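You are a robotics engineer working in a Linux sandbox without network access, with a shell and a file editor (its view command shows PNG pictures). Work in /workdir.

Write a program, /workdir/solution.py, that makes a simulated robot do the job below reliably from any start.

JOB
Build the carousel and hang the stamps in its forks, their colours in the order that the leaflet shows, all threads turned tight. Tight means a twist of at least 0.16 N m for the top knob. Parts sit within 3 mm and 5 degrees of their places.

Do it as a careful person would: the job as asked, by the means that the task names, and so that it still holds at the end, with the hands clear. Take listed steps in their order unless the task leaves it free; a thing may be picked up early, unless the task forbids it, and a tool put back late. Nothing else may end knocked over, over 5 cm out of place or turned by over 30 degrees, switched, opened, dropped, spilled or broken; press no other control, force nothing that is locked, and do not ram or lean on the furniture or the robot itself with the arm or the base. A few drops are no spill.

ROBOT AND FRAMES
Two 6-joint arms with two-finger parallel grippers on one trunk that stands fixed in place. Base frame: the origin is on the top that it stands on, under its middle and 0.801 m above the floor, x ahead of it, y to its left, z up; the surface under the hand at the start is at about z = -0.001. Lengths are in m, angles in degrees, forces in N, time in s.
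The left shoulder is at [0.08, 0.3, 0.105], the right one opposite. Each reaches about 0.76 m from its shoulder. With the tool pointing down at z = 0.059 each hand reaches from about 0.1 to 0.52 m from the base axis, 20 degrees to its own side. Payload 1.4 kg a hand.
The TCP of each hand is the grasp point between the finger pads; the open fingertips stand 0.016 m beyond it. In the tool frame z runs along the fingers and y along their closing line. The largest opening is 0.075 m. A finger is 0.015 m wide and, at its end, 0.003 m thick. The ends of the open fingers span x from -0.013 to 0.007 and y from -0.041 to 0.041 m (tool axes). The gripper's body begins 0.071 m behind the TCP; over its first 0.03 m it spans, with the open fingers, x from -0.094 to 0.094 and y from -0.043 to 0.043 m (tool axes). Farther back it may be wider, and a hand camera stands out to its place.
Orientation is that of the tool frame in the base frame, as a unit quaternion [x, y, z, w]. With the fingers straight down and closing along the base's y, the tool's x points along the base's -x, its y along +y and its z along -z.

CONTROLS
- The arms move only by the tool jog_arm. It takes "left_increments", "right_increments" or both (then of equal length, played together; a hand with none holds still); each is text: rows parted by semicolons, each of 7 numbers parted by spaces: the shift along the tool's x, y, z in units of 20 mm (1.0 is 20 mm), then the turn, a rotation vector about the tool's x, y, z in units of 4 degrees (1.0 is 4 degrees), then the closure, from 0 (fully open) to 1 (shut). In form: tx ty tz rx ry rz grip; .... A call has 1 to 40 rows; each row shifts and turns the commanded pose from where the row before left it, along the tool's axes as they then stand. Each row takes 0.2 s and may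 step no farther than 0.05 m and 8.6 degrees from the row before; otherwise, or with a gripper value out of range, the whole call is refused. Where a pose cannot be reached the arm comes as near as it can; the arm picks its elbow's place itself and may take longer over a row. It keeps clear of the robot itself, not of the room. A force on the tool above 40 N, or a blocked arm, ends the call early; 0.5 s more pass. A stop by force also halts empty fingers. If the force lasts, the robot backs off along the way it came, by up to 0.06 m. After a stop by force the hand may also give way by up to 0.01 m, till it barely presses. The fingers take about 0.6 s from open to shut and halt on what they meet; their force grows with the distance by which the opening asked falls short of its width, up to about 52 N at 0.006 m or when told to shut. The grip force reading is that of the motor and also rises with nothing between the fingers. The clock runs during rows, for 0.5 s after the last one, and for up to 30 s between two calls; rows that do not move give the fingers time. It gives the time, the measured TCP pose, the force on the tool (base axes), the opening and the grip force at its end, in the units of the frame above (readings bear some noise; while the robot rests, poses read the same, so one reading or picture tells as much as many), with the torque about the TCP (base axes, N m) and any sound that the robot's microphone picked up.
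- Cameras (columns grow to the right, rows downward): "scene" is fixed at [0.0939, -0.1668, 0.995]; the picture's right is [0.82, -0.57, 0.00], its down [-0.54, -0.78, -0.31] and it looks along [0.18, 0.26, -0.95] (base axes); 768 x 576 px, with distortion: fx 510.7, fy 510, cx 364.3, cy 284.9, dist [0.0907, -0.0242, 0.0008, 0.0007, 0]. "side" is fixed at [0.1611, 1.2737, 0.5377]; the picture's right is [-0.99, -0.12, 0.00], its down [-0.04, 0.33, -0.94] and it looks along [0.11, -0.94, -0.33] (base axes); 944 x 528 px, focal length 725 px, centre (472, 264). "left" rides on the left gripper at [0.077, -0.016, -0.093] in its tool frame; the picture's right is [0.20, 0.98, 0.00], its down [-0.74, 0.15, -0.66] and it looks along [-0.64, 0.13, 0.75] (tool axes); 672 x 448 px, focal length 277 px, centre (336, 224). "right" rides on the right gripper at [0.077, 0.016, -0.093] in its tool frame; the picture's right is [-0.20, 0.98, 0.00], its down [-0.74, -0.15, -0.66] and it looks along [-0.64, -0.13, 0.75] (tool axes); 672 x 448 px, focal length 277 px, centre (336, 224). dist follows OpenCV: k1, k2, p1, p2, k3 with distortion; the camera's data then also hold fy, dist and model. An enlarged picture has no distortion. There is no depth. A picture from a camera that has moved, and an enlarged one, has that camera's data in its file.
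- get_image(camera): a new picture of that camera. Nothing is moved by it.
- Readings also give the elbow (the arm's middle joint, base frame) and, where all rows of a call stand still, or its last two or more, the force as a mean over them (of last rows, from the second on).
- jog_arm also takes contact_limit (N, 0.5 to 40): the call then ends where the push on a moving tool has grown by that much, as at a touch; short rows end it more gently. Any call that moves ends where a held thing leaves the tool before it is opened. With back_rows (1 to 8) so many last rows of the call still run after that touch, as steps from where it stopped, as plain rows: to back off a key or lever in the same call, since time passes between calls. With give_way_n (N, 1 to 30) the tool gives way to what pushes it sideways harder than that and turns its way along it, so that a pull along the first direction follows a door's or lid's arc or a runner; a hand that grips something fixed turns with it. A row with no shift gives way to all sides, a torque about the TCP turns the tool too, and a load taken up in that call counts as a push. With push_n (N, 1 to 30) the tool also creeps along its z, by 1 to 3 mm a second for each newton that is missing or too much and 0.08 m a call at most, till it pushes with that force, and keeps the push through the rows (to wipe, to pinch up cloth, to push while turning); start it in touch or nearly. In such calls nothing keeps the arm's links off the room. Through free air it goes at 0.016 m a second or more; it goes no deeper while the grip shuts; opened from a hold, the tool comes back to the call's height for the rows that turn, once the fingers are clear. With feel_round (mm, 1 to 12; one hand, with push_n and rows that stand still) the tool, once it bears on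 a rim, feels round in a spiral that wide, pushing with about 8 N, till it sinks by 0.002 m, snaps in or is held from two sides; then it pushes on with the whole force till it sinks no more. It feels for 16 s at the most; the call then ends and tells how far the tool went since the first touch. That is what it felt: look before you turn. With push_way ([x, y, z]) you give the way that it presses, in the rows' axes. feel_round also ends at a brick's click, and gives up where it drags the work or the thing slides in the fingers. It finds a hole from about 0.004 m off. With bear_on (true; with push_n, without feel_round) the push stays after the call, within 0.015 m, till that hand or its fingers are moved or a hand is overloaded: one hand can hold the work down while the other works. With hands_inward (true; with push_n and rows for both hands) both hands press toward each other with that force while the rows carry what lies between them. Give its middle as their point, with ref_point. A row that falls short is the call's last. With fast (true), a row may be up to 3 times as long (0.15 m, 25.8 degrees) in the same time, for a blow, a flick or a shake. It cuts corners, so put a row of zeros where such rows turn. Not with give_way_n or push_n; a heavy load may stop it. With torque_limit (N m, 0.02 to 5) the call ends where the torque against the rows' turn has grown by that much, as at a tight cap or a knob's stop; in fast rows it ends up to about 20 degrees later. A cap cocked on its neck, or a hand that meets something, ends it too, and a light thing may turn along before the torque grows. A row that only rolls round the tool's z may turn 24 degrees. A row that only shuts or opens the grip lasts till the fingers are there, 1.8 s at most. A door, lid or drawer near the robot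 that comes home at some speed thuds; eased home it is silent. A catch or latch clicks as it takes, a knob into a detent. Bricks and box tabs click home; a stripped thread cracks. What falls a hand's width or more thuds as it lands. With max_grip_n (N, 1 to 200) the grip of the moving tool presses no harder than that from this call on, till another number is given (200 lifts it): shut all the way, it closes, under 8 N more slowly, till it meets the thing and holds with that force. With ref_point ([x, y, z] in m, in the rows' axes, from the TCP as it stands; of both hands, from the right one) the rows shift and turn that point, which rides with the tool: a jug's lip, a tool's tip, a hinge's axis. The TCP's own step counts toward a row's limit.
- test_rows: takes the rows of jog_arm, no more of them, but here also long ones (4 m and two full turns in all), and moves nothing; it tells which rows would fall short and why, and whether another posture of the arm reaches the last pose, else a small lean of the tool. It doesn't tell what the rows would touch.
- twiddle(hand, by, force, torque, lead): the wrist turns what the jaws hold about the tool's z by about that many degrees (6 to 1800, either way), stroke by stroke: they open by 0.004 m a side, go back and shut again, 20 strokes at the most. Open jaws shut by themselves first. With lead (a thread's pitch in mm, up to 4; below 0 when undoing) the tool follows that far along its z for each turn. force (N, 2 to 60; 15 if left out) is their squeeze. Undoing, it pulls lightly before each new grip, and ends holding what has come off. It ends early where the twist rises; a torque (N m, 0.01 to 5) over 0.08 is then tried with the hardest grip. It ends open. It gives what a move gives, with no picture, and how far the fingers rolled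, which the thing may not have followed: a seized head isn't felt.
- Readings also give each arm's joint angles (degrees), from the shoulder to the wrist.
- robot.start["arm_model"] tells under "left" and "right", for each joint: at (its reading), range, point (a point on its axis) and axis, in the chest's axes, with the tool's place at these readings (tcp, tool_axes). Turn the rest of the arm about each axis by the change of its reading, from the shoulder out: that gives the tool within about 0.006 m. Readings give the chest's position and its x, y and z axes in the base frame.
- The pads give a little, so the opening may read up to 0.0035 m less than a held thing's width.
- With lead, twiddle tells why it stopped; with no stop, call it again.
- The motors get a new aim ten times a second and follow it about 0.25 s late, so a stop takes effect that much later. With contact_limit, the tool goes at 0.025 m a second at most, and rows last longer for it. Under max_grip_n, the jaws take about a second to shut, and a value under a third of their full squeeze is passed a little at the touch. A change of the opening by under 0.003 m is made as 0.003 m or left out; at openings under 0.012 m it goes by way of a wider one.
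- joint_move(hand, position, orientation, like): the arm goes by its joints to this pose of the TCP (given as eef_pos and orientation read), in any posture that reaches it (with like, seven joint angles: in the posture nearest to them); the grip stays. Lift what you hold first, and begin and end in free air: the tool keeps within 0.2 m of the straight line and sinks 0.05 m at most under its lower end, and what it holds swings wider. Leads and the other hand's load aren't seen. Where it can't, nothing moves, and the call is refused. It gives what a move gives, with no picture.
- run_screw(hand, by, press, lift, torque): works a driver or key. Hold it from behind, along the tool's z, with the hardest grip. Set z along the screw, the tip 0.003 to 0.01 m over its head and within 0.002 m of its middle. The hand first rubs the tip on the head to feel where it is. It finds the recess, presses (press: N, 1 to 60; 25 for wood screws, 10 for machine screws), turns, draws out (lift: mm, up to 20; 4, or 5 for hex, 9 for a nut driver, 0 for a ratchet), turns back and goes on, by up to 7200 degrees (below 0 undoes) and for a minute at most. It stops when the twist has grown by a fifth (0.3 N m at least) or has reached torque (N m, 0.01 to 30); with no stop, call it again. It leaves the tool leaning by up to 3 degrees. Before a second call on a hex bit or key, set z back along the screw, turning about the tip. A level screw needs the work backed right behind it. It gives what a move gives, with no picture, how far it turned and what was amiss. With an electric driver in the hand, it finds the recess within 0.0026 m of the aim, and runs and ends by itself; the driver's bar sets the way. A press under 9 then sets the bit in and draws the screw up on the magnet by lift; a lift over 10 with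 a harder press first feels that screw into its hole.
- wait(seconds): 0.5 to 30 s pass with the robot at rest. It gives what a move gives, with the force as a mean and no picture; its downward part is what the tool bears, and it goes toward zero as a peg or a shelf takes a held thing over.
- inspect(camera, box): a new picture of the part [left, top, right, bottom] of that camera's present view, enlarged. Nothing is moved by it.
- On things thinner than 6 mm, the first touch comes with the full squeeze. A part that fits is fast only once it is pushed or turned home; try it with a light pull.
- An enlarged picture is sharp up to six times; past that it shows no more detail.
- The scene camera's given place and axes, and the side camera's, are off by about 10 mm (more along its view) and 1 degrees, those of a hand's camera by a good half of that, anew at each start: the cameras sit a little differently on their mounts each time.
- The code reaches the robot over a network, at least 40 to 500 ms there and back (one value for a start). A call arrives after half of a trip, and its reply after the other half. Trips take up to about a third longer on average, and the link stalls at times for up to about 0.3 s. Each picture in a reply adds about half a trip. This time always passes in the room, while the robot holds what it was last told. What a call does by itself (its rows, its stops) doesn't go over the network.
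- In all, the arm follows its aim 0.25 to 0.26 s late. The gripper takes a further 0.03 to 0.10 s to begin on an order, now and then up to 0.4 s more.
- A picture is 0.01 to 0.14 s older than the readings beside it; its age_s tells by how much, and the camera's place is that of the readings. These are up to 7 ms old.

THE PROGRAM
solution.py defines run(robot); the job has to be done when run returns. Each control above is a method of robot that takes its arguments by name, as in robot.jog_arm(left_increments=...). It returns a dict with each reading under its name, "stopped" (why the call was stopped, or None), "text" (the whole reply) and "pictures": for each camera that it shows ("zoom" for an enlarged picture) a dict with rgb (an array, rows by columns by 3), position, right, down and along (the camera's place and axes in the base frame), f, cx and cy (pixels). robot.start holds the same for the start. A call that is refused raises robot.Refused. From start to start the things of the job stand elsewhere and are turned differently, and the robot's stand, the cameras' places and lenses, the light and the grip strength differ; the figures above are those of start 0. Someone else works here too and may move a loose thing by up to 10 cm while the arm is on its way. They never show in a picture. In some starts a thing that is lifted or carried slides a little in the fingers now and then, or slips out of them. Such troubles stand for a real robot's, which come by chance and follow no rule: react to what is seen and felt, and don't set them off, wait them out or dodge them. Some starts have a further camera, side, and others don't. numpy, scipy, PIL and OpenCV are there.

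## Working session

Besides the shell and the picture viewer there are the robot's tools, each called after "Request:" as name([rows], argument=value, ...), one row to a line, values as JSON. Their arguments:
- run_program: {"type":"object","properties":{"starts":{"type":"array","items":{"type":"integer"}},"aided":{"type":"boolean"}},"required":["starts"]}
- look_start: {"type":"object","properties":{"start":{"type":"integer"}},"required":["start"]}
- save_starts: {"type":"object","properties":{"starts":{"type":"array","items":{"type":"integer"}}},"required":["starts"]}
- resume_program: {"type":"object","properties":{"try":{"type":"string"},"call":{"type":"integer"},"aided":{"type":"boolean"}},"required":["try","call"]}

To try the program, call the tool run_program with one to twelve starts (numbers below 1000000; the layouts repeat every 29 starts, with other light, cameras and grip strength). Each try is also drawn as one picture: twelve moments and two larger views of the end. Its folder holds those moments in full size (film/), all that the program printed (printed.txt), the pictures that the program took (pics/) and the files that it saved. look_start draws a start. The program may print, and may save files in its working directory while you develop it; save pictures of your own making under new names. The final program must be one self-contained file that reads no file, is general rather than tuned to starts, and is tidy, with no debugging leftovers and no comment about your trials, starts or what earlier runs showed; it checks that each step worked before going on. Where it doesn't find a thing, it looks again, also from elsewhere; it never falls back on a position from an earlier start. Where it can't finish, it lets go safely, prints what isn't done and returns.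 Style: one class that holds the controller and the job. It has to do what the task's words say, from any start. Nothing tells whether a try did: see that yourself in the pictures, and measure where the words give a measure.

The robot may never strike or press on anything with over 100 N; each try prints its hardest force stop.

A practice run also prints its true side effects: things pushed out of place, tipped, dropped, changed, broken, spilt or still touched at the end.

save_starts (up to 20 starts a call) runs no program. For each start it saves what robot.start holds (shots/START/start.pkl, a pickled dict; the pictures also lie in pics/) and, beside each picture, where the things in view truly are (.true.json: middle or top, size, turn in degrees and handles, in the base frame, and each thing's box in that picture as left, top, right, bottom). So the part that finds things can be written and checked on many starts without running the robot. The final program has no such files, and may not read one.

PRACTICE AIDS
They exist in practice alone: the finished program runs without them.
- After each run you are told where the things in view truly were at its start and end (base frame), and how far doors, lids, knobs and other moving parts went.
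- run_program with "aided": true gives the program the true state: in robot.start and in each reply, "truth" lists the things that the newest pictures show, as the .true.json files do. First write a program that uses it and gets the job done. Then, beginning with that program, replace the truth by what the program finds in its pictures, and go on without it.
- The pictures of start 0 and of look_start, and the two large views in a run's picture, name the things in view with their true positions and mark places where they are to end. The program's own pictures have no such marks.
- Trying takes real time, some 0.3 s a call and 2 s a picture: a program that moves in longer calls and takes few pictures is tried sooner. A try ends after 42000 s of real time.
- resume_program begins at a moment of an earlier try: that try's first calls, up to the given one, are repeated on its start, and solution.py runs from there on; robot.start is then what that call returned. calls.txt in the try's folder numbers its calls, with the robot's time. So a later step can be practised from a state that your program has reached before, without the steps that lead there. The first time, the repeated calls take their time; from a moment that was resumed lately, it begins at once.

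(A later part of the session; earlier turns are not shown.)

```bash
cd /workdir && cat src/40_sense.py src/20_vision.py
```

```text
    # -------------------------------------------------------------------- looking

    def camera_pose(self, camera, told=None):
        """Where a camera truly is, now or when it is told to be at a pose."""
        if camera not in SIDE:
            return self.scene_error @ picture_pose(self.robot.start["pictures"][camera])
        arm = self.arms[camera]
        joints = self.joints(camera) if told is None else arm_joints(camera, told @ inv(arm.told_mount))
        return self.frames(camera, joints)[-1] @ arm.mount

    def snap(self, camera, point, radius):
        """A new picture, enlarged to show a ball of that radius round the point."""
        whole = view_of(self.robot.start["pictures"][camera], self.camera_pose(camera))
        distance = max((point - whole.eye) @ whole.pose[:3, 2], 0.05)
        share = whole.f * radius * norm(point - whole.eye) / distance ** 2 / whole.size[1]
        half = whole.size * np.clip(share, 1 / 12, 1 / 2)
        middle = np.clip(project(whole, point), half, whole.size - half)
        box = [round(edge) for edge in np.r_[middle - half, middle + half]]
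        picture = self.robot.inspect(camera=camera, box=box)["pictures"]["zoom"]
        view = view_of(picture, self.camera_pose(camera, picture_pose(picture)))
        view.camera, view.told = camera, picture_pose(picture)
        view.aim, view.radius, view.distance = point, radius, distance
        return view

    def look(self, camera, point, radius):
        return studied(self.snap(camera, point, radius))

    def tiles(self):
        """The scene camera's views of the whole work top."""
        whole = view_of(self.robot.start["pictures"]["scene"], self.camera_pose("scene"))
        points = np.array(list(product((0.11, 0.38), np.linspace(-0.46, 0.58, 5), [0.03])))
        return [self.look("scene", point, 0.22) for point in points
                if in_frame(whole, project(whole, point), -60)]

    def allows(self, thing, place):
        """Whether a loose thing can be at a place, going by what else is known to be there."""
        taken = [(apply(other.pose, KINDS[other.kind].spot * UP), 0.017) for other in self.known()
                 if other is not thing and other.holder is None]
        if thing.holder and not thing.doubtful:
            taken.append((self.foot.pose[:3, 3], 0.14))
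        return (distance_to(self.fixtures, place) > 0
                and sum(norm((place - miss)[:2]) < 0.012 for miss in thing.misses) < 2
                and all(norm((place - spot)[:2]) > room for spot, room in taken))

    def sightings(self, thing, views):
        """Matches for a loose thing in closer views of the best leads, the likelier ones first."""
        allowed, shape, poor = partial(self.allows, thing), shape_of(thing.kind), []
        for fallen in (False, True):
            checked = []
            for lead in best_first(search(views, thing, fallen, allowed)):
                place = apply(lead.pose, shape.middle)
                if lead.score < 0.3 or len(checked) == 3:
                    break
                if all(norm(place - other) > 0.02 for other in checked):
                    checked.append(place)
                    view = self.look(lead.view.camera, place, shape.size + 0.045)
                    flat, aslant = close_search(view, thing, allowed)
                    bar = max([KINDS[thing.kind].sure] + [match.score for match in flat]) + 0.12
                    yield from [match for match in aslant if match.score > bar] + flat
                    poor += aslant
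        yield from best_first(poor)

    def find(self, thing, views):
        """Look for a loose thing in the views. Tell whether it was found."""
        for match in self.sightings(thing, views):
            if match.score > KINDS[thing.kind].sure:
                thing.holder, thing.doubtful = None, False
                thing.pose = grounded(match.view, thing.kind, match.pose)
                return True
        return False

    # ------------------------------------------------------------------ measuring

    def screens(self, view, thing):
        """The bodies that may hide a part of a thing in a view."""
        def cone(kind, pose):
            way = apply(pose, shape_of(kind).middle) - view.eye
            return unit(way), np.arcsin(min(shape_of(kind).size / norm(way), 1))

        bodies = [(other.kind, self.pose_of(other)) for other in self.known() if other is not thing]
        for hand in SIDE:
            bodies += gripper_bodies(self.tool(hand), self.width(hand))
        axis, spread = cone(thing.kind, self.pose_of(thing))
        return [body for body in bodies
                if cone(*body)[0] @ axis > np.cos(cone(*body)[1] + spread)]

    def match(self, view, thing):
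        """The best match of a thing in a view, near where it is believed to be.

        Where that is poor, a held thing may have swung in the fingers, and a wheel rocked on the rod.
        """
        def best_of(spins, swings, depths):
            poses = [shift(depth * unit(centre - view.eye)) @ turn(swing, norm(swing), centre)
                     @ turn(UP, spin, centre) @ pose
                     for spin, swing, depth in product(spins, swings, depths)]
            return best_match(view, kind, poses, screens, doubt, pivot)

        pose, screens, held = self.pose_of(thing), self.screens(view, thing), in_hand(thing)
        kind = thing.kind if held else guise(thing.kind, pose)
        if thing is self.foot and self.stack_height() > 2 * TUBE:
            kind, screens = "column", [body for body in screens if body[0] != "tube"]
        pivot = UP * np.clip(apply(inv(pose), view.aim)[2], 0, 2 * shape_of(thing.kind).middle[2])
        centre, hinge = apply(pose, pivot), self.frame_of(thing.holder)[:3, 1]
        doubt = [0.004] * 3 + ([4, 4, 5] if held or is_aslant(pose) or thing.doubtful else [1, 1, 5])
        period = min(KINDS[thing.kind].period or 96 * is_lying(pose), 96)
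        spins = sorted(range(-period // 2, period // 2 + 1, 3 if thing.kind in FORKS else 8), key=abs)
        if held:
            stages = [([0], np.outer((0, -6, 6, -13, 13), hinge), DEPTHS),
                      (spins, np.outer(sorted(range(-40, 41, 8), key=abs), hinge), [0])]
        elif thing.kind in FORKS:
            level = offset(pose, upright(pose))[3:]
            rocks = [level] + [level + ROCKING * heading(angle) for angle in range(0, 360, 60)]
            stages = [(spins, [0 * UP], DEPTHS), (spins[:7], rocks, [0])]
        else:
            stages = [(spins[:3], [0 * UP], DEPTHS)]
        best = Record(score=-1)
        for stage in stages:
            if best.score < CLEARLY_SEEN:
                best = best_first([best, best_of(*stage)])[0]
        best.thing, best.centre = thing, centre
        best.step = offset(pose @ shift(pivot), best.pose @ shift(pivot))
        return best

    def measure(self, cameras, thing, parts, point, radius):
        """Set a thing's pose and the carousel's right by new pictures. Return what was seen.

        The first camera counts as true, the others only for how the things lie to each other.
        The carousel is judged by the given parts; it moves as one, but for the turn of its wheels.
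        """
        views = [self.look(camera, point, radius) for camera in cameras]
        matches = [(k, self.match(view, one)) for k, view in enumerate(views)
                   for one in filter(None, [thing] + parts)]
        matches = [(k, match) for k, match in matches if match.score > SEEN]
        doubt = np.r_[[0.004, 0.004, 0.002, 0.3, 0.3, 0.001], [0.004] * 3 + [5] * 3,
                      [1e-6] * 3 + [1e-4] * 3, ([0.003] * 3 + [0.4] * 3) * (len(views) - 1)]
        weight = np.diag(doubt ** -2.0)
        wish = -weight[2] * self.foot.pose[2, 3] / 2
        for k, match in matches:
            chosen = np.zeros(len(doubt) // 6)
            chosen[[int(match.thing is thing), 2 + k]] = 1
            slopes = np.kron(chosen, leverage(match.centre - point))
            firm = match.thing in (thing, self.foot)
            trust = blurred(match.weight, MATCH_DOUBT if firm else PLAY_ON_ROD)
            weight, wish = weight + slopes.T @ trust @ slopes, wish + slopes.T @ trust @ match.step
        steps, seen = np.linalg.solve(weight, wish).reshape(-1, 6), []
        pose = thing and nudge(shift(point), steps[1]) @ shift(-point) @ self.pose_of(thing)
        self.foot.pose = shift(steps[0, :3]) @ self.foot.pose
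        for _, match in matches:
            if match.thing not in seen:
                seen.append(match.thing)
                if match.thing in parts and match.thing.kind in FORKS:
                    match.thing.pose = nudge(match.thing.pose, np.r_[0, 0, 0, match.step[3:]])
        if thing:
            self.put(thing, thing.holder, pose)
        return seen

    # ---------------------------------------------------------------- calibration

    def see_fingertips(self, hand):
        """Where the hand's camera has the point between the open fingertips, and how surely."""
        tool = self.tool(hand)
        view = self.look(hand, apply(tool, FINGERTIPS), 0.042)
        guesses = [rough_match(view, "open jaws", shift(depth * view.pose[:3, 2]) @ tool, (), 0.018,
                               -0.014)[1] for depth in np.linspace(-0.015, 0.015, 7)]
        doubt = [0.005] * 3 + [0.5] * 3
        match = best_first(fine_match(view, "open jaws", guess, (), doubt, FINGERTIPS, -0.014)
                           for guess in guesses)[0]
        return match.score, apply(inv(view.pose) @ match.pose, FINGERTIPS)

    def viewpoints(self, hand, count):
        """Postures, as unlike each other as can be, from which a hand's camera sees the work."""
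        rng, obstacles, choices = np.random.default_rng(0), self.obstacles(hand), []
        for _ in range(900):
            way, reach, height, tilt, roll, aside = rng.uniform((-75, 0.17, 0.14, -5, -55, -0.25),
                                                                (65, 0.45, 0.3, 55, 55, 0.25))
            place = arm_base(hand) * (1, 1, 0) + reach * heading(way * SIDE[hand]) + height * UP
            facing = bearing(self.foot.pose[:3, 3] + (0.15, aside, 0) - place)
            joints = self.joints_for(hand, tool_pose(place, facing, tilt, roll))
            if (place[0] < self.foot.pose[0, 3] + 0.01 and joint_margin(joints) > 6
                    and self.frames(hand, joints)[:, 2, 3].max() < 0.48
                    and self.clearance(hand, joints, obstacles) > MARGIN):
                choices.append(joints)
        chosen = choices[:1]
        while len(chosen) < min(count, len(choices)):
            chosen.append(choices[cdist(choices, chosen).min(1).argmax()])
        tour = [self.joints(hand)]
        while chosen:
            tour.append(chosen.pop(np.argmin([travel(tour[-1], joints) for joints in chosen])))
        return tour[1:]

    def calibrate(self):
        """Find the errors of the arms and cameras, and make the work top the level z = 0."""
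        self.scene_error = np.eye(4)
        for berth in PARKING:
            self.park(berth)
            views = self.tiles()
            if self.find(self.foot, views):
                break
        else:
            raise RuntimeError("the foot is nowhere to be seen")
        views += [self.snap("scene", self.foot.pose[:3, 3] + (0.2, aside, 0.24), 0.14)
                  for aside in (-0.12, 0.1)]
        tips = {}
        for hand, arm in self.arms.items():
            seen, arm.opening = [], FULL_OPENING
            for number, joints in enumerate(self.viewpoints(hand, 14)):
                postures = self.route(hand, joints)
                if postures and self.play(hand, postures):
                    view = self.snap(hand, apply(self.camera_pose(hand), 0.3 * UP), 1)
                    view.mount = arm.told_mount
                    view.joints = arm_joints(hand, view.told @ inv(view.mount))
                    views.append(view)
                if number % 3 == 0:
                    seen.append(self.see_fingertips(hand))
            clearest = sorted(seen, key=lambda pair: -pair[0])[:3]
            tips[hand] = arm.told_mount, np.median([point for _, point in clearest], 0)
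            self.park()
        errors, points = adjust(views, tips)
        self.scene_error = views[0].pose @ inv(views[0].told)
        foot = self.scene_error @ self.foot.pose
        level = levelling(foot, [view for view in views if in_frame(view, project(view, foot[:3, 3]))])
        self.scene_error, self.fixtures = level @ self.scene_error, robot_fixtures(level)
        for hand, arm in self.arms.items():
            mount, arm.offsets, base = errors[hand].reshape(3, 6)
            arm.mount, arm.stand = nudge(arm.told_mount, mount), level @ stand_of(hand, base)
        self.foot.pose = shift((level @ foot)[:3, 3])
        return apply(level, points)

    def read_leaflet(self, points):
        """The colours for each wheel, from the leaflet's view from above."""
        sheet = sheet_frame(points)
        if sheet is None:
            raise RuntimeError("the leaflet is nowhere to be seen")
        for camera in ("scene", "right", "left"):
            if camera in SIDE:
                outward = SIDE[camera] * bearing(sheet[:3, 3] - arm_base(camera))
                self.go(camera, posture(camera, outward, 0.2, 0.3, 65), FULL_OPENING)
            for drawing in dark_drawings(self.snap(camera, sheet[:3, 3], 0.22), sheet):
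                plan = read_plan(self.snap(camera, drawing[:3, 3], 0.075), drawing)
                if plan:
                    self.fixtures += desk_fixtures(drawing)
                    return plan
        raise RuntimeError("the leaflet cannot be read")


# ------------------------------------------------------------------- pictures

def picture_pose(picture):
    pose = shift(picture["position"])
    axes = np.column_stack([picture["right"], picture["down"], picture["along"]])
    pose[:3, :3] = Rotation.from_matrix(axes).as_matrix()
    return pose


def view_of(picture, pose):
    """A picture together with the camera's pose that is believed to be true."""
    return Record(rgb=picture["rgb"], f=picture["f"], pose=pose, eye=pose[:3, 3],
                  centre=np.array([picture["cx"], picture["cy"]]),
                  size=np.array(picture["rgb"].shape[1::-1]))


def project(view, points):
    local = (points - view.eye) @ view.pose[:3, :3]
    return view.centre + view.f * local[..., :2] / np.maximum(local[..., 2:], 1e-4)


def rays_of(view, pixels):
    flat = (np.asarray(pixels) - view.centre) / view.f
    return unit(np.concatenate([flat, np.ones_like(flat[..., :1])], -1)) @ view.pose[:3, :3].T


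def on_level(view, pixels, height):
    """Where the pixels' rays meet a level plane."""
    rays = rays_of(view, pixels)
    return view.eye + rays * (height - view.eye[2]) / np.minimum(rays[..., 2:], -1e-3)


def in_frame(view, pixels, border=3):
    return ((pixels > border) & (pixels < view.size - border)).all(-1)


def sample(image, pixels):
    """The image's values at a grid of pixel places."""
    return cv2.remap(image, (pixels - 0.5).astype(np.float32), None, cv2.INTER_LINEAR)


def edge_contrast(tensor, angle):
    """The contrast of edges whose normal lies within some 20 degrees of the angle (radians)."""
    along = tensor[0] * np.float32(np.cos(2 * angle)) + tensor[1] * np.float32(np.sin(2 * angle))
    return np.sqrt(np.maximum(along - 0.7 * tensor[2], 0) / 0.3)


def edge_weight(contrast):
    return contrast ** 2 / (contrast ** 2 + FAINT_EDGE ** 2)


def hue_of(tones):
    return tones - tones.mean(-1, keepdims=True)


def edge_maps(view, kind):
    """The view's colour gradients, and coarse maps of its edges of each direction.

    For the sheen only changes of hue count, as it is full of highlights and lies among shadows.
    """
    hues, scale = kind == "sheen", MM * view.f / view.distance
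    if hues not in view.edges:
        logs, blur = np.log(view.rgb.astype(np.float32) + 25), max(0.9, 0.5 * scale * hues)
        logs = cv2.GaussianBlur(2 * hue_of(logs) if hues else logs, (0, 0), blur)
        gx, gy = (cv2.Scharr(logs, -1, *order, scale=blur / 28.8) for order in ((1, 0), (0, 1)))
        tensor = [term @ np.ones(3, np.float32)
                  for term in (gx * gx - gy * gy, 2 * gx * gy, gx * gx + gy * gy)]
        cell = int(np.clip(round(0.6 * scale), 2, 6))
        kernel = np.ones((2 * cell - 1,) * 2, np.uint8)
        maps = [cv2.dilate(edge_contrast(tensor, angle), kernel)[::cell, ::cell]
                for angle in np.arange(DIRECTIONS) * np.pi / DIRECTIONS]
        coarse = [np.pad(cv2.GaussianBlur(edge_weight(part), (0, 0), 1), 1) for part in maps]
        view.edges[hues] = Record(tensor=np.dstack(tensor), cell=cell, coarse=np.array(coarse))
    return view.edges[hues]


def mirrored_rise(sight, normals, up):
    """How steeply the line of sight goes on upward from mirroring faces."""
    return unit(2 * (normals * sight).sum(-1, keepdims=True) * normals - sight) @ up


def outline(view, kind, pose, screens=(), count=240, above=-1):
    """Evenly spaced points of a body's visible edges, with their pixels and normals there."""
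    shape, eye = shape_of(kind), apply(inv(pose), view.eye)
    sight = eye - shape.edges[:, 0]
    facing = np.einsum("nij,nj->ni", shape.edges[:, 2:], sight) > 0
    drawn = (facing[:, 0] != facing[:, 1]) | (facing[:, 0] & shape.sharp)
    if kind == "sheen":
        shines = facing & (mirrored_rise(sight[:, None], shape.edges[:, 2:], pose[2, :3]) > -0.06)
        drawn = (shines[:, 0] != shines[:, 1]) | (drawn & (norm(shape.edges[:, 0, :2], axis=1) < 0.005))
    edges = shape.edges[drawn & (shape.edges[:, 0, 2] > above)]
    points = apply(pose, edges[:, 0])
    pixels = project(view, points)
    runs = project(view, apply(pose, edges[:, 0] + edges[:, 1])) - pixels
    seen = np.flatnonzero(in_frame(view, pixels))
    if len(seen):
        seen = seen[spread_over(norm(runs[seen], axis=1), count)]
    for body, margin in [((kind, pose), -0.12 * MM)] + [(body, 0.8 * MM) for body in screens]:
        seen = seen[~hidden(points[seen], view.eye, *body, margin)]
    return points[seen], pixels[seen], unit(runs[seen, ::-1] * (1, -1))


def best_shift(edges, pixels, normals, parallax, reach):
    """The shift, of reach pixels at most, that lays an outline best on the edges, and its score."""
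    steps = np.arange(-int(reach / edges.cell), int(reach / edges.cell) + 1)
    way = np.round(np.arctan2(normals[:, 1], normals[:, 0]) * DIRECTIONS / np.pi).astype(int)
    places = (pixels.T[..., None] - 0.5) / edges.cell + np.outer(parallax, steps)
    cells = np.round(places).astype(int) + 1
    rows = np.clip(cells[1], 0, edges.coarse.shape[1] - 1)
    columns = np.clip(cells[0], 0, edges.coarse.shape[2] - 1)
    scores = edges.coarse[way[:, None, None] % DIRECTIONS, rows[:, :, None], columns[:, None]].mean(0)
    scores *= 1 - 0.1 * (steps[:, None] ** 2 + steps ** 2) / (steps[-1] + 1) ** 2
    row, column = np.unravel_index(scores.argmax(), scores.shape)
    return edges.cell * steps[[column, row]], scores.max()


def nearest_edges(edges, pixels, normals, tolerance):
    """How far along each normal the likeliest edge lies, and how clear it is."""
    steps = np.arange(-int(2.5 * tolerance) - 2, int(2.5 * tolerance) + 3)
    tensor = sample(edges.tensor, pixels[:, None] + normals[:, None] * steps[:, None])
    contrast = edge_contrast(np.moveaxis(tensor, 2, 0), np.arctan2(normals[:, 1:], normals[:, :1]))
    before, here, after = contrast[:, :-2], contrast[:, 1:-1], contrast[:, 2:]
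    peaks = here * ((here > before) & (here >= after))
    merit = edge_weight(peaks) * peaks ** 0.3 * np.exp(-0.5 * (steps[1:-1] / tolerance) ** 2)
    best = np.arange(len(pixels)), merit.argmax(1)
    fraction = (after - before)[best] / (2 * (2 * here - before - after)[best] + 1e-9)
    return steps[1:-1][best[1]] + np.clip(fraction, -0.5, 0.5), edge_weight(peaks[best])


def rough_match(view, kind, pose, screens, reach, above=-1):
    """The pose shifted across the line of sight onto the picture's edges, after its score."""
    points, pixels, normals = outline(view, kind, pose, screens, 130, above)
    if len(points) < 12:
        return 0, pose
    depths = (points - view.eye) @ view.pose[:3, 2]
    metres, parallax = depths.mean() / view.f, depths.mean() / depths
    moved, score = best_shift(edge_maps(view, kind), pixels, normals, parallax, reach / metres)
    return score, shift(view.pose[:3, :2] @ moved * metres) @ pose


def fine_match(view, kind, pose, screens, doubt, pivot, above=-1):
    """Fit a body's pose to the edges.

    The pose may change by about the six values of doubt, turning about the body's point pivot.
    The result holds the pose, the share of the outline that was found, and the weight (inverse
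    covariance) of what the picture tells about the pose at the pivot.
    """
    first = frame = pose @ shift(pivot)
    prior = np.diag(1 / np.square(doubt))
    for width in np.maximum((1.5, 1.2, 0.8, 0.6, 0.4, 0.3, 0.3), 0.6 * (kind == "sheen")):
        points, pixels, normals = outline(view, kind, pose, screens, 300, above)
        if len(points) < 25:
            return Record(view=view, pose=pose, score=0, weight=np.zeros((6, 6)))
        local = (points - view.eye) @ view.pose[:3, :3]
        scale = view.f / local[:, 2].mean()
        tolerance = max(width * MM * scale, 3 * width)
        gaps, clear = nearest_edges(edge_maps(view, kind), pixels, normals, tolerance)
        pull = np.c_[normals, -(normals * local[:, :2]).sum(1) / local[:, 2]]
        pull = (pull * view.f / local[:, 2:]) @ view.pose[:3, :3].T
        slopes = np.c_[pull, np.radians(np.cross(points - frame[:3, 3], pull))]
        trust = clear / (1 + (gaps / tolerance) ** 2) ** 2
        weight = slopes.T @ (slopes * trust[:, None]) * 60 / len(points) / tolerance ** 2
        wish = slopes.T @ (trust * gaps) * 60 / len(points) / tolerance ** 2
        frame = nudge(frame, np.linalg.solve(weight + prior, wish + prior @ offset(frame, first)))
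        pose = frame @ shift(-pivot)
    score = np.mean(clear * np.exp(-0.5 * (gaps / tolerance) ** 2))
    girth = np.sqrt(np.mean(((pixels - pixels.mean(0)) * normals).sum(1) ** 2)) / scale
    deeper = np.r_[(points.mean(0) - view.eye) * EDGE_DOUBT / max(girth, MM), 0, 0, 0]
    weight = weight - np.outer(weight @ deeper, weight @ deeper) / (1 + deeper @ weight @ deeper)
    return Record(view=view, pose=pose, score=score, weight=weight)


def best_first(matches):
    return sorted(matches, key=lambda match: -match.score)


def shaken(view, kind, match, screens, doubt, pivot):
    """The best of a match and of those fitted anew from small shifts in its unsure directions."""
    rng, prior = np.random.default_rng(0), np.diag(1 / np.square(doubt))
    for _ in range(12):
        step = rng.multivariate_normal(np.zeros(6), inv(match.weight / 40 + prior))
        guess = nudge(match.pose @ shift(pivot), step) @ shift(-pivot)
        match = best_first([match, fine_match(view, kind, guess, screens, doubt, pivot)])[0]
    return match


def best_match(view, kind, poses, screens, doubt, pivot):
    """The best match that is reached from the first of the poses or from near one of them."""
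    def merit(match):
        return match.score - (norm(apply(match.pose, pivot) - apply(poses[0], pivot)) / 0.06) ** 2

    guesses = [rough_match(view, kind, pose, screens, 0.011) for pose in poses]
    starts = poses[:1] + [guess for _, guess in sorted(guesses, key=lambda pair: -pair[0])[:4]]
    match = max((fine_match(view, kind, start, screens, doubt, pivot) for start in starts), key=merit)
    return shaken(view, kind, match, screens, doubt, pivot) if kind in FORKS else match
```

```bash
cd /workdir && sed -n 1,260p src/50_handle.py
```

```text
    # ------------------------------------------------------------------- planning

    def stack_height(self):
        return BOSS + sum(STACK[thing.kind] for thing in self.held_by(self.foot))

    def rod_goals(self, thing):
        """Where a part may be let go on the rod: as low as the gripper's body allows."""
        height, period = self.stack_height(), KINDS[thing.kind].period or 10
        falls = [ROD_TOP - 0.004 - height] if thing.kind == "knob" else np.arange(0.001, 0.056, 0.006)
        first = bearing(self.foot.pose[:3, 3] - arm_base("left")) + period / 2
        return [Record(pose=shift(self.foot.pose[:3, 3] + (height + fall) * UP) @ turn(UP, first + yaw),
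                       cost=fall / 0.01 + abs(wrap(yaw, period)) / 10, spin=0,
                       entry=(ROD_TOP + 0.018 - height - fall) * UP, exit=(0.06, 0.005))
                for yaw in range(0, 360, 10) for fall in falls if height + fall < ROD_TOP - 0.003]

    def fork_goals(self, stamp):
        """Where a stamp may be hung, each with the spin that its wheel needs beforehand."""
        wheel = self.part(stamp.kind.replace("stamp", "wheel"))
        colours, period = self.order[wheel.kind], KINDS[wheel.kind].period
        forks, spins, goals = range(0, 360, period), [0], []
        for other in self.held_by(wheel):
            steps = colours.index(stamp.paint) - colours.index(other.paint)
            forks, spins = [other.fork + steps * period], range(-150, 181, 30)
        bother = 30 if in_hand(stamp) else 4
        for fork, spin, side in product(forks, spins, (90, -90)):
            seat = shift(FORK_RADIUS[wheel.kind] * heading(fork) + (PLATE - UNDER_HEAD) * UP)
            seat = seat @ turn(UP, fork + side)
            frame = upright(self.pose_of(wheel)) @ turn(UP, spin)
            goals.append(Record(pose=frame @ seat, cost=bother * bool(spin) + abs(spin) / 50, spin=spin,
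                                entry=0.034 * frame[:3, :3] @ heading(fork) + RAISED * UP,
                                exit=(0.025, 0.03), wheel=wheel, fork=fork, seat=seat))
        return goals

    def goals(self, thing):
        return self.rod_goals(thing) if thing.kind in STACK else self.fork_goals(thing)

    def plan(self, thing, goals, any_grip=True):
        """The best hand, grasp and goal for bringing a thing to one of the goals, or None."""
        if in_hand(thing):
            as_held = 0, 0, self.tool(thing.holder), thing.pose
            return self.plan_with(thing, goals, thing.grip, [as_held])
        pose = self.pose_of(thing)
        plans = (self.plan_with(thing, goals, grip, grasps_for(thing.kind, pose, grip))
                 for grip in grips_for(thing.kind, pose)[:None if any_grip and not thing.holder else 1])
        return next(filter(None, plans), None)

    def plan_with(self, thing, goals, grip, ways):
        """The cheapest way to take a grip and reach a goal with room all round, or None."""
        @lru_cache(maxsize=None)
        def obstacles(hand, spin):
            body = goals[0].wheel if spin else self.foot
            with self.supposing(body, body.holder, self.pose_of(body) @ turn(UP, spin)):
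                return self.obstacles(hand, [thing], True)

        @lru_cache(maxsize=None)
        def crowding(hand, joints, opening, spin, grasp):
            load = grasp is not None and Record(kind=thing.kind, pose=grasps[grasp])
            gap = self.clearance(hand, np.array(joints), obstacles(hand, spin), opening, load)
            return (max(0.018 - gap, 0) / 0.007) ** 2 if gap > (0.003 if held else 0.0055) else np.inf

        held, best = in_hand(thing), Record(cost=np.inf)
        reaches = lru_cache(maxsize=None)(self.reaches)
        grasp_costs, openings, tools, grasps = map(np.array, zip(*ways))
        taking = np.array([picking_path(tool) for tool in tools])
        seats = np.array([goal.pose for goal in goals]) @ inv(grasps)[:, None]
        entries = np.array([shift(goal.entry) for goal in goals])
        placing = np.stack([seats, entries @ seats, withdrawn(seats, *goals[0].exit)], 2)
        goal_costs = obliqueness(seats, entries[:, :3, 3]) + [goal.cost for goal in goals]
        for hand in [thing.holder] if held else [hand for hand in SIDE if not self.load(hand)]:
            take, place = self.joints_for(hand, taking), self.joints_for(hand, placing)
            costs = (strain(place, 4 * held) + self.dislike(hand, place)).max(-1) + goal_costs
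            if not held:
                costs += (grasp_costs + (strain(take) + self.dislike(hand, take)).max(-1))[:, None]
            for i, j in zip(*np.unravel_index(np.argsort(costs, axis=None), costs.shape)):
                cost = costs[i, j]
                if cost >= best.cost:
                    break
                approach = [] if held else take[i]
                checks = [(joints, openings[i], 0, None) for joints in approach]
                checks += [(joints, grip.width + RELEASE, goals[j].spin, grasp)
                           for joints, grasp in zip(place[i, j], (None, i, None))]
                for joints, *state in checks:
                    if cost < best.cost:
                        cost += crowding(hand, tuple(joints.round(1)), *state)
                if cost < best.cost and all(reaches(hand, tuple(joints)) for joints in approach[::-1]):
                    best = Record(cost=cost, hand=hand, thing=thing, tool=tools[i], grasp=grasps[i],
                                  grip=grip, opening=openings[i], goal=goals[j])
        return best if best.cost < np.inf else None

    # -------------------------------------------------------------------- picking

    def see(self, hand, thing):
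        """Measure a thing with a hand's camera. Tell whether it was there."""
        shape = shape_of(thing.kind)
        point = apply(self.pose_of(thing), shape.middle)
        return bool(self.measure([hand], thing, [], point, min(shape.size + 0.018, 0.075)))

    def pick(self, plan, lift=0.04):
        """Take a thing as planned and lift it."""
        hand, thing, arm, grip = plan.hand, plan.thing, self.arms[plan.hand], plan.grip
        thing.grip = grip
        self.rest(OTHER[hand])
        self.go(hand, self.joints_for(hand, picking_path(plan.tool)[0]), plan.opening)
        self.put(thing, thing.holder, plan.tool @ plan.grasp)
        spot = apply(self.pose_of(thing), grip.height * UP)
        for stage in (1, 2):
            if not self.see(hand, thing):
                thing.misses.append(apply(self.pose_of(thing), KINDS[thing.kind].spot * UP))
                raise RuntimeError(f"the {thing.name} is not where it was")
            path = picking_path(shift(apply(self.pose_of(thing), grip.height * UP) - spot) @ plan.tool)
            arm.way_out = path[stage - 1::-1]
            if not self.steer(hand, path[stage], slack=3 - stage):
                raise RuntimeError(f"the hand met something on its way to the {thing.name}")
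        self.set_opening(hand, 0)
        if not self.holds(hand, thing):
            self.set_opening(hand, plan.opening)
            raise RuntimeError(f"the fingers missed the {thing.name}")
        self.put(thing, hand, self.pose_of(thing))
        thing.misses, arm.way_out = [], [shift(lift * UP) @ path[2]]
        self.back_out(hand)
        if not self.see(hand, thing):
            raise RuntimeError(f"the {thing.name} lies askew in the fingers")

    def let_go(self, hand, goal):
        self.release(hand)
        self.arms[hand].way_out = [withdrawn(self.tool(hand), *goal.exit)]
        with suppress(RuntimeError):
            self.back_out(hand)

    @contextmanager
    def placing(self, thing, goal):
        """Carry a thing to a goal's entry. Let go at the end, also if it slipped in by itself."""
        hand = thing.holder
        self.rest(OTHER[hand])
        self.go(hand, self.joints_for(hand, shift(goal.entry) @ goal.pose @ inv(thing.pose)))
        try:
            yield hand
        except RuntimeError:
            if self.load(hand):
                raise
        self.let_go(hand, goal)

    # ------------------------------------------------------------ parts on the rod

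    def rod_top(self):
        return apply(self.foot.pose, ROD_TOP * UP)

    def watch(self, hand, point):
        """Bring a free hand's camera to where it sees a point from nearby."""
        outward = SIDE[hand] * bearing(point - arm_base(hand))
        obstacles, distance, choices = self.obstacles(hand), norm((point - arm_base(hand))[:2]), []
        gaps, asides, tilts = (0.15, 0.19, 0.23, 0.11), (0, 15, -15, 30, -30, 42), (48, 40, 56)
        for gap, aside, tilt in product(gaps, asides, tilts):
            joints = posture(hand, outward + aside, max(distance - gap, 0.15), point[2] + 0.035, tilt)
            room = self.clearance(hand, joints, obstacles, FULL_OPENING)
            if joint_margin(joints) > 4 and room > 0.02:
                faults = np.abs([gap - 0.16, aside, tilt - 47, max(0.04 - room, 0)])
                cost = sum(faults / (0.03, 20, 20, 0.004)) + self.dislike(hand, joints)
                choices.append((cost, tuple(joints)))
        for _, joints in sorted(choices)[:6]:
            with suppress(RuntimeError):
                return self.go(hand, np.array(joints), FULL_OPENING)

    def on_axis(self, thing, height):
        """The tool's pose that holds its load on the rod's axis at a height."""
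        on_foot = upright(inv(self.foot.pose) @ self.pose_of(thing))
        on_foot[:3, 3] = height * UP
        return self.foot.pose @ on_foot @ inv(thing.pose)

    def sight_rod(self, hand, thing):
        """Measure a held part against the rod's top, and return its pose in the foot's frame."""
        below = self.held_by(self.foot) if thing.kind == "knob" else []
        parts = [self.foot] + [other for other in below if other.kind == "small wheel"]
        seen = self.measure([hand, OTHER[hand]], thing, parts, self.rod_top(), 0.055)
        if thing not in seen or len(seen) < 2:
            raise RuntimeError(f"the {thing.name} is not seen at the rod")
        return inv(self.foot.pose) @ self.pose_of(thing)

    def centre_over_rod(self, hand, thing):
        """Bring a held part's bore right over the rod's top."""
        for number in range(8):
            seen = self.sight_rod(hand, thing)
            if number and norm(seen[:2, 3]) < (0.7 + 0.1 * number) * MM and lean(seen) < 1.2:
                return
            self.steer(hand, self.on_axis(thing, ROD_TOP + 0.005), 0.003)
        raise RuntimeError(f"the {thing.name} does not come to rest over the rod")

    def let_down(self, hand, thing, low, stride):
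        """Lower a part along the rod. Where it catches, lift it and try a little to one side."""
        high, left = self.height_of(thing), self.tool(hand)[:3, 1]
        for ahead, aside in WIGGLES:
            wiggle = shift((aside * left + ahead * np.cross(left, UP)) * MM)
            for height in np.linspace(high, low, int(abs(high - low) / stride) + 2):
                went = self.glide(hand, wiggle @ self.on_axis(thing, height), stride / 2)
                if not went or self.height_of(thing) > height + 0.0025 + stride / 6:
                    high = self.height_of(thing) + 0.005
                    break
            else:
                return True
        return False

    def slide_on(self, thing, goal):
        """Put a held part over the rod and let it down to its place."""
        low = (goal.pose - self.foot.pose)[2, 3]
        with self.placing(thing, goal) as hand:
            self.watch(OTHER[hand], self.rod_top())
            self.centre_over_rod(hand, thing)
            self.arms[hand].way_out = [shift(0.012 * UP) @ self.tool(hand)]
            self.let_down(hand, thing, max(low, ROD_TOP - 0.008), 0.0035)
            seen = self.sight_rod(hand, thing)
            if seen[2, 3] > max(low, ROD_TOP - 0.006) + 0.003 or norm(seen[:2, 3]) > 0.0025:
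                raise RuntimeError(f"the {thing.name} did not go over the rod")
            for height, stride in ((SHOULDER - 0.006, 0.0035), (low, 0.015)):
                if low < ROD_TOP - 0.008 and not self.let_down(hand, thing, max(low, height), stride):
                    if self.height_of(thing) > min(low + 0.02, SHOULDER - 0.004):
                        raise RuntimeError(f"the {thing.name} sticks on the rod")
        self.put_on_rod(thing, ROD_TOP - 0.005 if thing.kind == "knob" else self.stack_height())
        self.confirm_on_rod([hand, OTHER[hand]], thing)

    def put_on_rod(self, thing, height):
        self.put(thing, self.foot, upright(self.pose_of(thing)))
        thing.pose[:3, 3] = height * UP

    def confirm_on_rod(self, cameras, thing):
        """Check that one of the cameras sees a part on the rod where it is believed to sit."""
        height, thing.doubtful = thing.pose[2, 3], True
        for camera in cameras:
            view = self.look(camera, apply(self.pose_of(thing), STACK[thing.kind] * UP), 0.055)
            match = self.match(view, thing)
            if match.score > 0.52 and norm(match.step[:3]) < 0.009 and lean(match.pose) < 6:
                self.put(thing, self.foot, match.pose)
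                self.put_on_rod(thing, height)
                thing.doubtful = False
                return
        raise RuntimeError(f"the {thing.name} is not in its place")

    # ------------------------------------------------------------------- the knob

    def at_knob(self, facing, tilt, up=0):
        point = apply(self.pose_of(self.part("knob")), (GRIPS["knob"].height + up) * UP)
        return tool_pose(point, facing, tilt) @ inv(shift(GRIPS["knob"].point))

    def best_stroke(self):
        """The hand, the tilt and the clockwise facings of the longest stroke on the knob."""
        strokes = []
        for hand, tilt in product(SIDE, (28, 34, 40, 46)):
            obstacles = self.obstacles(hand, [self.part("knob")], True)
            middle, facings = bearing(self.foot.pose[:3, 3] - arm_base(hand)), set()
            for way in (1, -1):
                for facing in middle + way * np.arange(0, 61, 7.5):
                    joints, above = (self.joints_for(hand, self.at_knob(facing, tilt, up))
                                     for up in (0, 0.03))
                    if (min(joint_margin(joints), joint_margin(above) + 5) < 8
                            or self.clearance(hand, joints, obstacles, 0.04) < 0.012):
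                        break
                    facings.add(facing)
            reach = norm(self.foot.pose[:3, 3] - arm_base(hand))
            strokes.append((len(facings) - tilt / 20 - 5 * reach, hand, tilt, sorted(facings)[::-1]))
        _, hand, tilt, facings = max(strokes)
```

```bash
cd /workdir && sed -n 261,500p src/50_handle.py
```

```text
        if len(facings) < 5:
            raise RuntimeError("the knob cannot be reached for turning")
        return hand, tilt, facings

    def thread_left(self, hand):
        """Measure the carousel's place, and how high the knob still stands over the small wheel."""
        knob, wheel = self.part("knob"), self.part("small wheel")
        seen = self.measure([hand], knob, [wheel], apply(self.foot.pose, 0.195 * UP), 0.055)
        self.put_on_rod(knob, knob.pose[2, 3])
        if len(seen) < 2:
            raise RuntimeError("the knob is not seen on the rod")
        return knob.pose[2, 3] - self.stack_height()

    def stroke(self, hand, tilt, facings, push, rows):
        """Grip the knob and turn it, pressing down so that the foot stays put.

        Return the twists that were read, one for every so many rows.
        """
        knob, twists = self.part("knob"), []
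        self.steer(hand, self.at_knob(facings[0], tilt), slack=1.4)
        self.set_opening(hand, 0)
        gripped = self.holds(hand, knob)
        postures = [self.joints_for(hand, self.at_knob(facing, tilt)) for facing in facings]
        if gripped:
            aims = [pressing(hand, joints, push) for joints in postures]
            self.play(hand, aims[:1], 0.005)
            for first in range(1, len(aims), rows):
                self.play(hand, aims[first:first + rows], 0.06)
                twists.append(self.reply[hand + "_torque"][2])
            self.play(hand, postures[-1:], 0.005)
        self.set_opening(hand, IDLE_OPENING)
        if not gripped:
            raise RuntimeError("the fingers missed the knob")
        return twists

    def screw_down(self):
        """Turn the knob home, stroke by stroke, till it takes well over the twist asked for."""
        hand, tilt, facings = self.best_stroke()
        arm, running = self.arms[hand], []
        self.rest(OTHER[hand])
        self.go(hand, self.joints_for(hand, self.at_knob(facings[0], tilt, 0.03)))
        arm.way_out = [self.tool(hand)]
        for _ in range(70):
            left, friction = self.thread_left(hand), np.percentile(running or [0], 40)
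            if len(running) > 3 and running[-1] > friction + 0.75 * TIGHT:
                slowly = np.linspace(facings[0], facings[0] - 18, 7)
                twist = np.median(self.stroke(hand, tilt, slowly, 11, 1)[2:]) - friction
                self.glide(hand, self.at_knob(facings[0], tilt))
                if twist > 1.6 * TIGHT:
                    self.tight = min(left, self.thread_left(hand)) < 0.002
                    break
            running += self.stroke(hand, tilt, facings, 6, len(facings) if left > 0.0015 else 4)
            way_back = [self.joints_for(hand, self.at_knob(facing, tilt)) for facing in facings[::-1]]
            self.play(hand, way_back, 0.06)
        self.back_out(hand)
        if not self.tight:
            raise RuntimeError("the knob does not go tight")

    # ------------------------------------------------------------------ the stamps

    def at_fork(self, stamp, goal, out, up):
        """The tool's pose that holds a stamp so far outside and above its seat."""
        wheel = self.pose_of(goal.wheel)
        head = upright(wheel @ goal.seat @ shift(UNDER_HEAD * UP))
        away = out * unit(wheel[:3, :3] @ heading(goal.fork) * (1, 1, 0)) + up * UP
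        return shift(away) @ head @ shift(-UNDER_HEAD * UP) @ inv(stamp.pose)

    def sight_fork(self, hand, stamp, goal):
        """Measure a stamp against its wheel, and return the step from its seat to where it is."""
        head = shift(UNDER_HEAD * UP)
        point = (apply(self.pose_of(stamp), 0.036 * UP) * 2 + self.pose_of(goal.wheel)[:3, 3]) / 3
        if len(self.measure([hand], stamp, [goal.wheel], point, 0.07)) < 2:
            raise RuntimeError(f"the {stamp.name} is not seen at the {goal.wheel.name}")
        return offset(goal.seat @ head, inv(self.pose_of(goal.wheel)) @ self.pose_of(stamp) @ head)

    def lower_into_fork(self, hand, stamp, goal):
        self.arms[hand].way_out = [self.at_fork(stamp, goal, out, RAISED) for out in (0, 0.034)]
        self.sight_fork(hand, stamp, goal)
        self.steer(hand, self.at_fork(stamp, goal, SEATED, 0.003), 0.003)
        self.glide(hand, self.at_fork(stamp, goal, SEATED, 0.0005), 0.002)

    def put_in_fork(self, stamp, goal):
        self.put(stamp, goal.wheel, self.pose_of(stamp))
        stamp.fork, stamp.doubtful = goal.fork, True

    def confirm_hung(self, hand, stamp, goal):
        """Check that a stamp hangs in its fork. It stays doubtful if it needs setting straight."""
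        miss = self.sight_fork(hand, stamp, goal)
        if norm(miss[:3]) > 0.016:
            raise RuntimeError(f"the {stamp.name} is not in its fork")
        camera = inv(self.pose_of(goal.wheel)) @ self.camera_pose(hand)
        sight = apply(stamp.pose, UNDER_HEAD * UP) - camera[:3, 3]
        outward = (miss[:3] - sight * miss[2] / min(sight[2], -0.03)) @ heading(goal.fork)
        errors = outward / 0.0025, norm(miss[:3]) / 0.006, norm(miss[3:5]) / 4, abs(miss[5]) / 3.3
        stamp.doubtful = max(errors) > 1 + 0.15 * stamp.rounds
        stamp.rounds += stamp.doubtful

    def hang(self, stamp, goal):
        """Slide a held stamp's neck into its fork from outside, and let its head down on it."""
        with self.placing(stamp, goal) as hand:
            for _ in range(2):
                if abs(self.sight_fork(hand, stamp, goal)[:3] @ heading(goal.fork + 90)) > 0.016:
                    raise RuntimeError(f"the {goal.wheel.name} has turned")
                self.steer(hand, self.at_fork(stamp, goal, 0.025, RAISED), 0.004)
            self.arms[hand].way_out = [self.tool(hand)]
            self.glide(hand, self.at_fork(stamp, goal, 0.0015, RAISED), 0.003)
            self.lower_into_fork(hand, stamp, goal)
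        self.put_in_fork(stamp, goal)
        self.confirm_hung(hand, stamp, goal)

    def lead_round(self, stamps, spin):
        """Take one of the hanging stamps, spin its wheel by it and set it straight in its fork."""
        plans = [self.plan(stamp, [goal for goal in self.fork_goals(stamp)
                                   if goal.spin == spin and goal.seat[:3, 0] @ stamp.pose[:3, 0] > 0])
                 for stamp in stamps]
        plan = min(filter(None, plans), key=lambda plan: plan.cost, default=None)
        if plan is None:
            return False
        hand, stamp, goal = plan.hand, plan.thing, plan.goal
        try:
            self.pick(plan, 0.005)
            self.sight_fork(hand, stamp, goal)
            if not self.plan(stamp, [goal]):
                raise RuntimeError(f"the {stamp.name} has turned in the fingers")
            start, axis = self.at_fork(stamp, goal, 0.0025, 0.005), self.foot.pose[:3, 3]
            self.play(hand, [self.joints_for(hand, turn(UP, angle, axis) @ start)
                             for angle in np.linspace(0, spin, abs(spin) // 3 + 1)])
            place = (inv(self.pose_of(goal.wheel)) @ self.pose_of(stamp))[:3, 3]
            goal.wheel.pose = goal.wheel.pose @ turn(UP, bearing(place) - goal.fork)
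            self.lower_into_fork(hand, stamp, goal)
        finally:
            self.let_go(hand, goal)
            self.put_in_fork(stamp, goal)
        self.confirm_hung(hand, stamp, goal)
        return True

    # ------------------------------------------------------------- setting aside

    def free_places(self, thing):
        """The best places on the work top that look flat and have room, each after its cost."""
        size = shape_of(thing.kind).size
        grid = np.array(list(product(np.arange(0.16, 0.42, 0.02), np.arange(-0.42, 0.5, 0.02), [0.0])))
        tree = cKDTree(np.vstack([apply(self.pose_of(other), shape_of(other.kind).cloud)[:, :2]
                                  for other in self.known() if other is not thing]))
        room = np.min([tree.query(grid[:, :2])[0], norm(grid - self.foot.pose[:3, 3], axis=1) - 0.09]
                      + [distance_to(self.fixtures, grid + up * UP) for up in (0, 0.13)], 0) - size
        self.park()
        uneven = uneven_places(self.look("scene", np.array([0.28, 0.04, 0]), 0.45))
        flat = np.array([cKDTree(points[::3]).query(grid)[0] for points in uneven])
        costs = (np.maximum(0.1 - room, 0) / 0.015 + norm(grid - (0.25, 0, 0), axis=1) / 0.08
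                 + (1, 2, 3) @ (np.maximum(size + 0.02 - flat, 0) / 0.025 + 4 * (flat < 0.022)))
        places = []
        for k in np.argsort(costs):
            if room[k] > 0.015 and all(norm(grid[k] - other) > 0.08 for _, other in places):
                places.append((costs[k], grid[k]))
        return places[:6]

    def table_goals(self, thing, places, rest):
        """The ways to set a thing down at the places. Laying it adds the cost of standing it up."""
        goals, lying = [], is_lying(rest)
        for (cost, place), yaw in product(places, range(0, 360, 20 if lying else 10)):
            goals.append(table_goal(shift(place + BOARD * UP) @ turn(UP, yaw) @ rest, cost))
            if lying:
                with self.supposing(thing, None, goals[-1].pose):
                    plan = self.plan(thing, self.table_goals(thing, [(0, place)], np.eye(4)), False)
                goals[-1].cost += plan.cost if plan else 30
        return goals

    def set_aside(self, thing, to_be_fitted=False):
        """Stand a thing at a free place, if asked at one from which it can be fitted.

        What cannot be stood up at once is laid there. Tell whether it could be done.
        """
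        def fits_from(place):
            with self.supposing(thing, None, shift(place)):
                if to_be_fitted:
                    return self.plan(thing, self.goals(thing))
                return self.stays_in_reach(thing)

        if not thing.holder and not self.can_lift(thing):
            return False
        places = self.free_places(thing)
        places = [pair for pair in places if fits_from(pair[1])] or places * bool(thing.holder)
        kind, pose = thing.kind, self.pose_of(thing)
        tipped = turn(self.frame_of(thing.holder)[:3, 1], -90 * (lean(pose) > 140)) @ pose
        rests = [np.eye(4), nearest_rest(kind, tipped), set_down(kind, pose)]
        if kind == "knob" and is_lying(pose):
            rests.insert(1, set_down(kind, turn(np.cross(UP, pose[:3, 2]), RIGHTING) @ upright(pose)))
        for rest in rests if places else ():
            goals = self.table_goals(thing, places, rest)
            plan = self.plan(thing, goals)
            if plan:
                if not thing.holder:
                    self.pick(plan)
                self.put_down(thing, (self.plan(thing, goals) or plan).goal)
                return True
        return False

    def make_room(self, thing):
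        """Set aside a neighbour that may be in the way of lifting a thing. Tell whether one was."""
        def gap(other):
            places = [apply(self.pose_of(one), shape_of(one.kind).middle) for one in (thing, other)]
            return norm(places[0] - places[1])

        others = [other for other in self.loose()
                  if other.pose is not None and other is not thing and other.kind not in FORKS]
        return not thing.holder and any(self.set_aside(other) for other in sorted(others, key=gap)
                                        if gap(other) < 0.12)

    def can_lift(self, thing):
        return bool(self.plan(thing, [table_goal(self.pose_of(thing), 0, 0)]))

    def stays_in_reach(self, thing):
        """Whether a loose thing can still be lifted when the carousel has grown to its full size."""
        sweep = self.new_thing("sweep", None)
        sweep.pose = self.foot.pose
        try:
            return self.can_lift(thing)
        finally:
            self.things.remove(sweep)

    def put_down(self, thing, goal):
        """Lower a held thing till the work top bears it, and let go."""
        with self.placing(thing, goal) as hand:
            self.see(hand, thing)
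            for height in np.arange(0.005, -0.015, -0.002):
                tool = shift(height * UP) @ goal.pose @ inv(thing.pose)
                self.glide(hand, tool, 0.005)
                if height < 0 and self.tool(hand)[2, 3] > tool[2, 3] + 0.0025:
                    break
        if lean(thing.pose) < 2 * RIGHTING:
            thing.pose = upright(thing.pose)
        if not self.see(hand, thing):
            raise RuntimeError(f"the {thing.name} did not stay where it was put")
```

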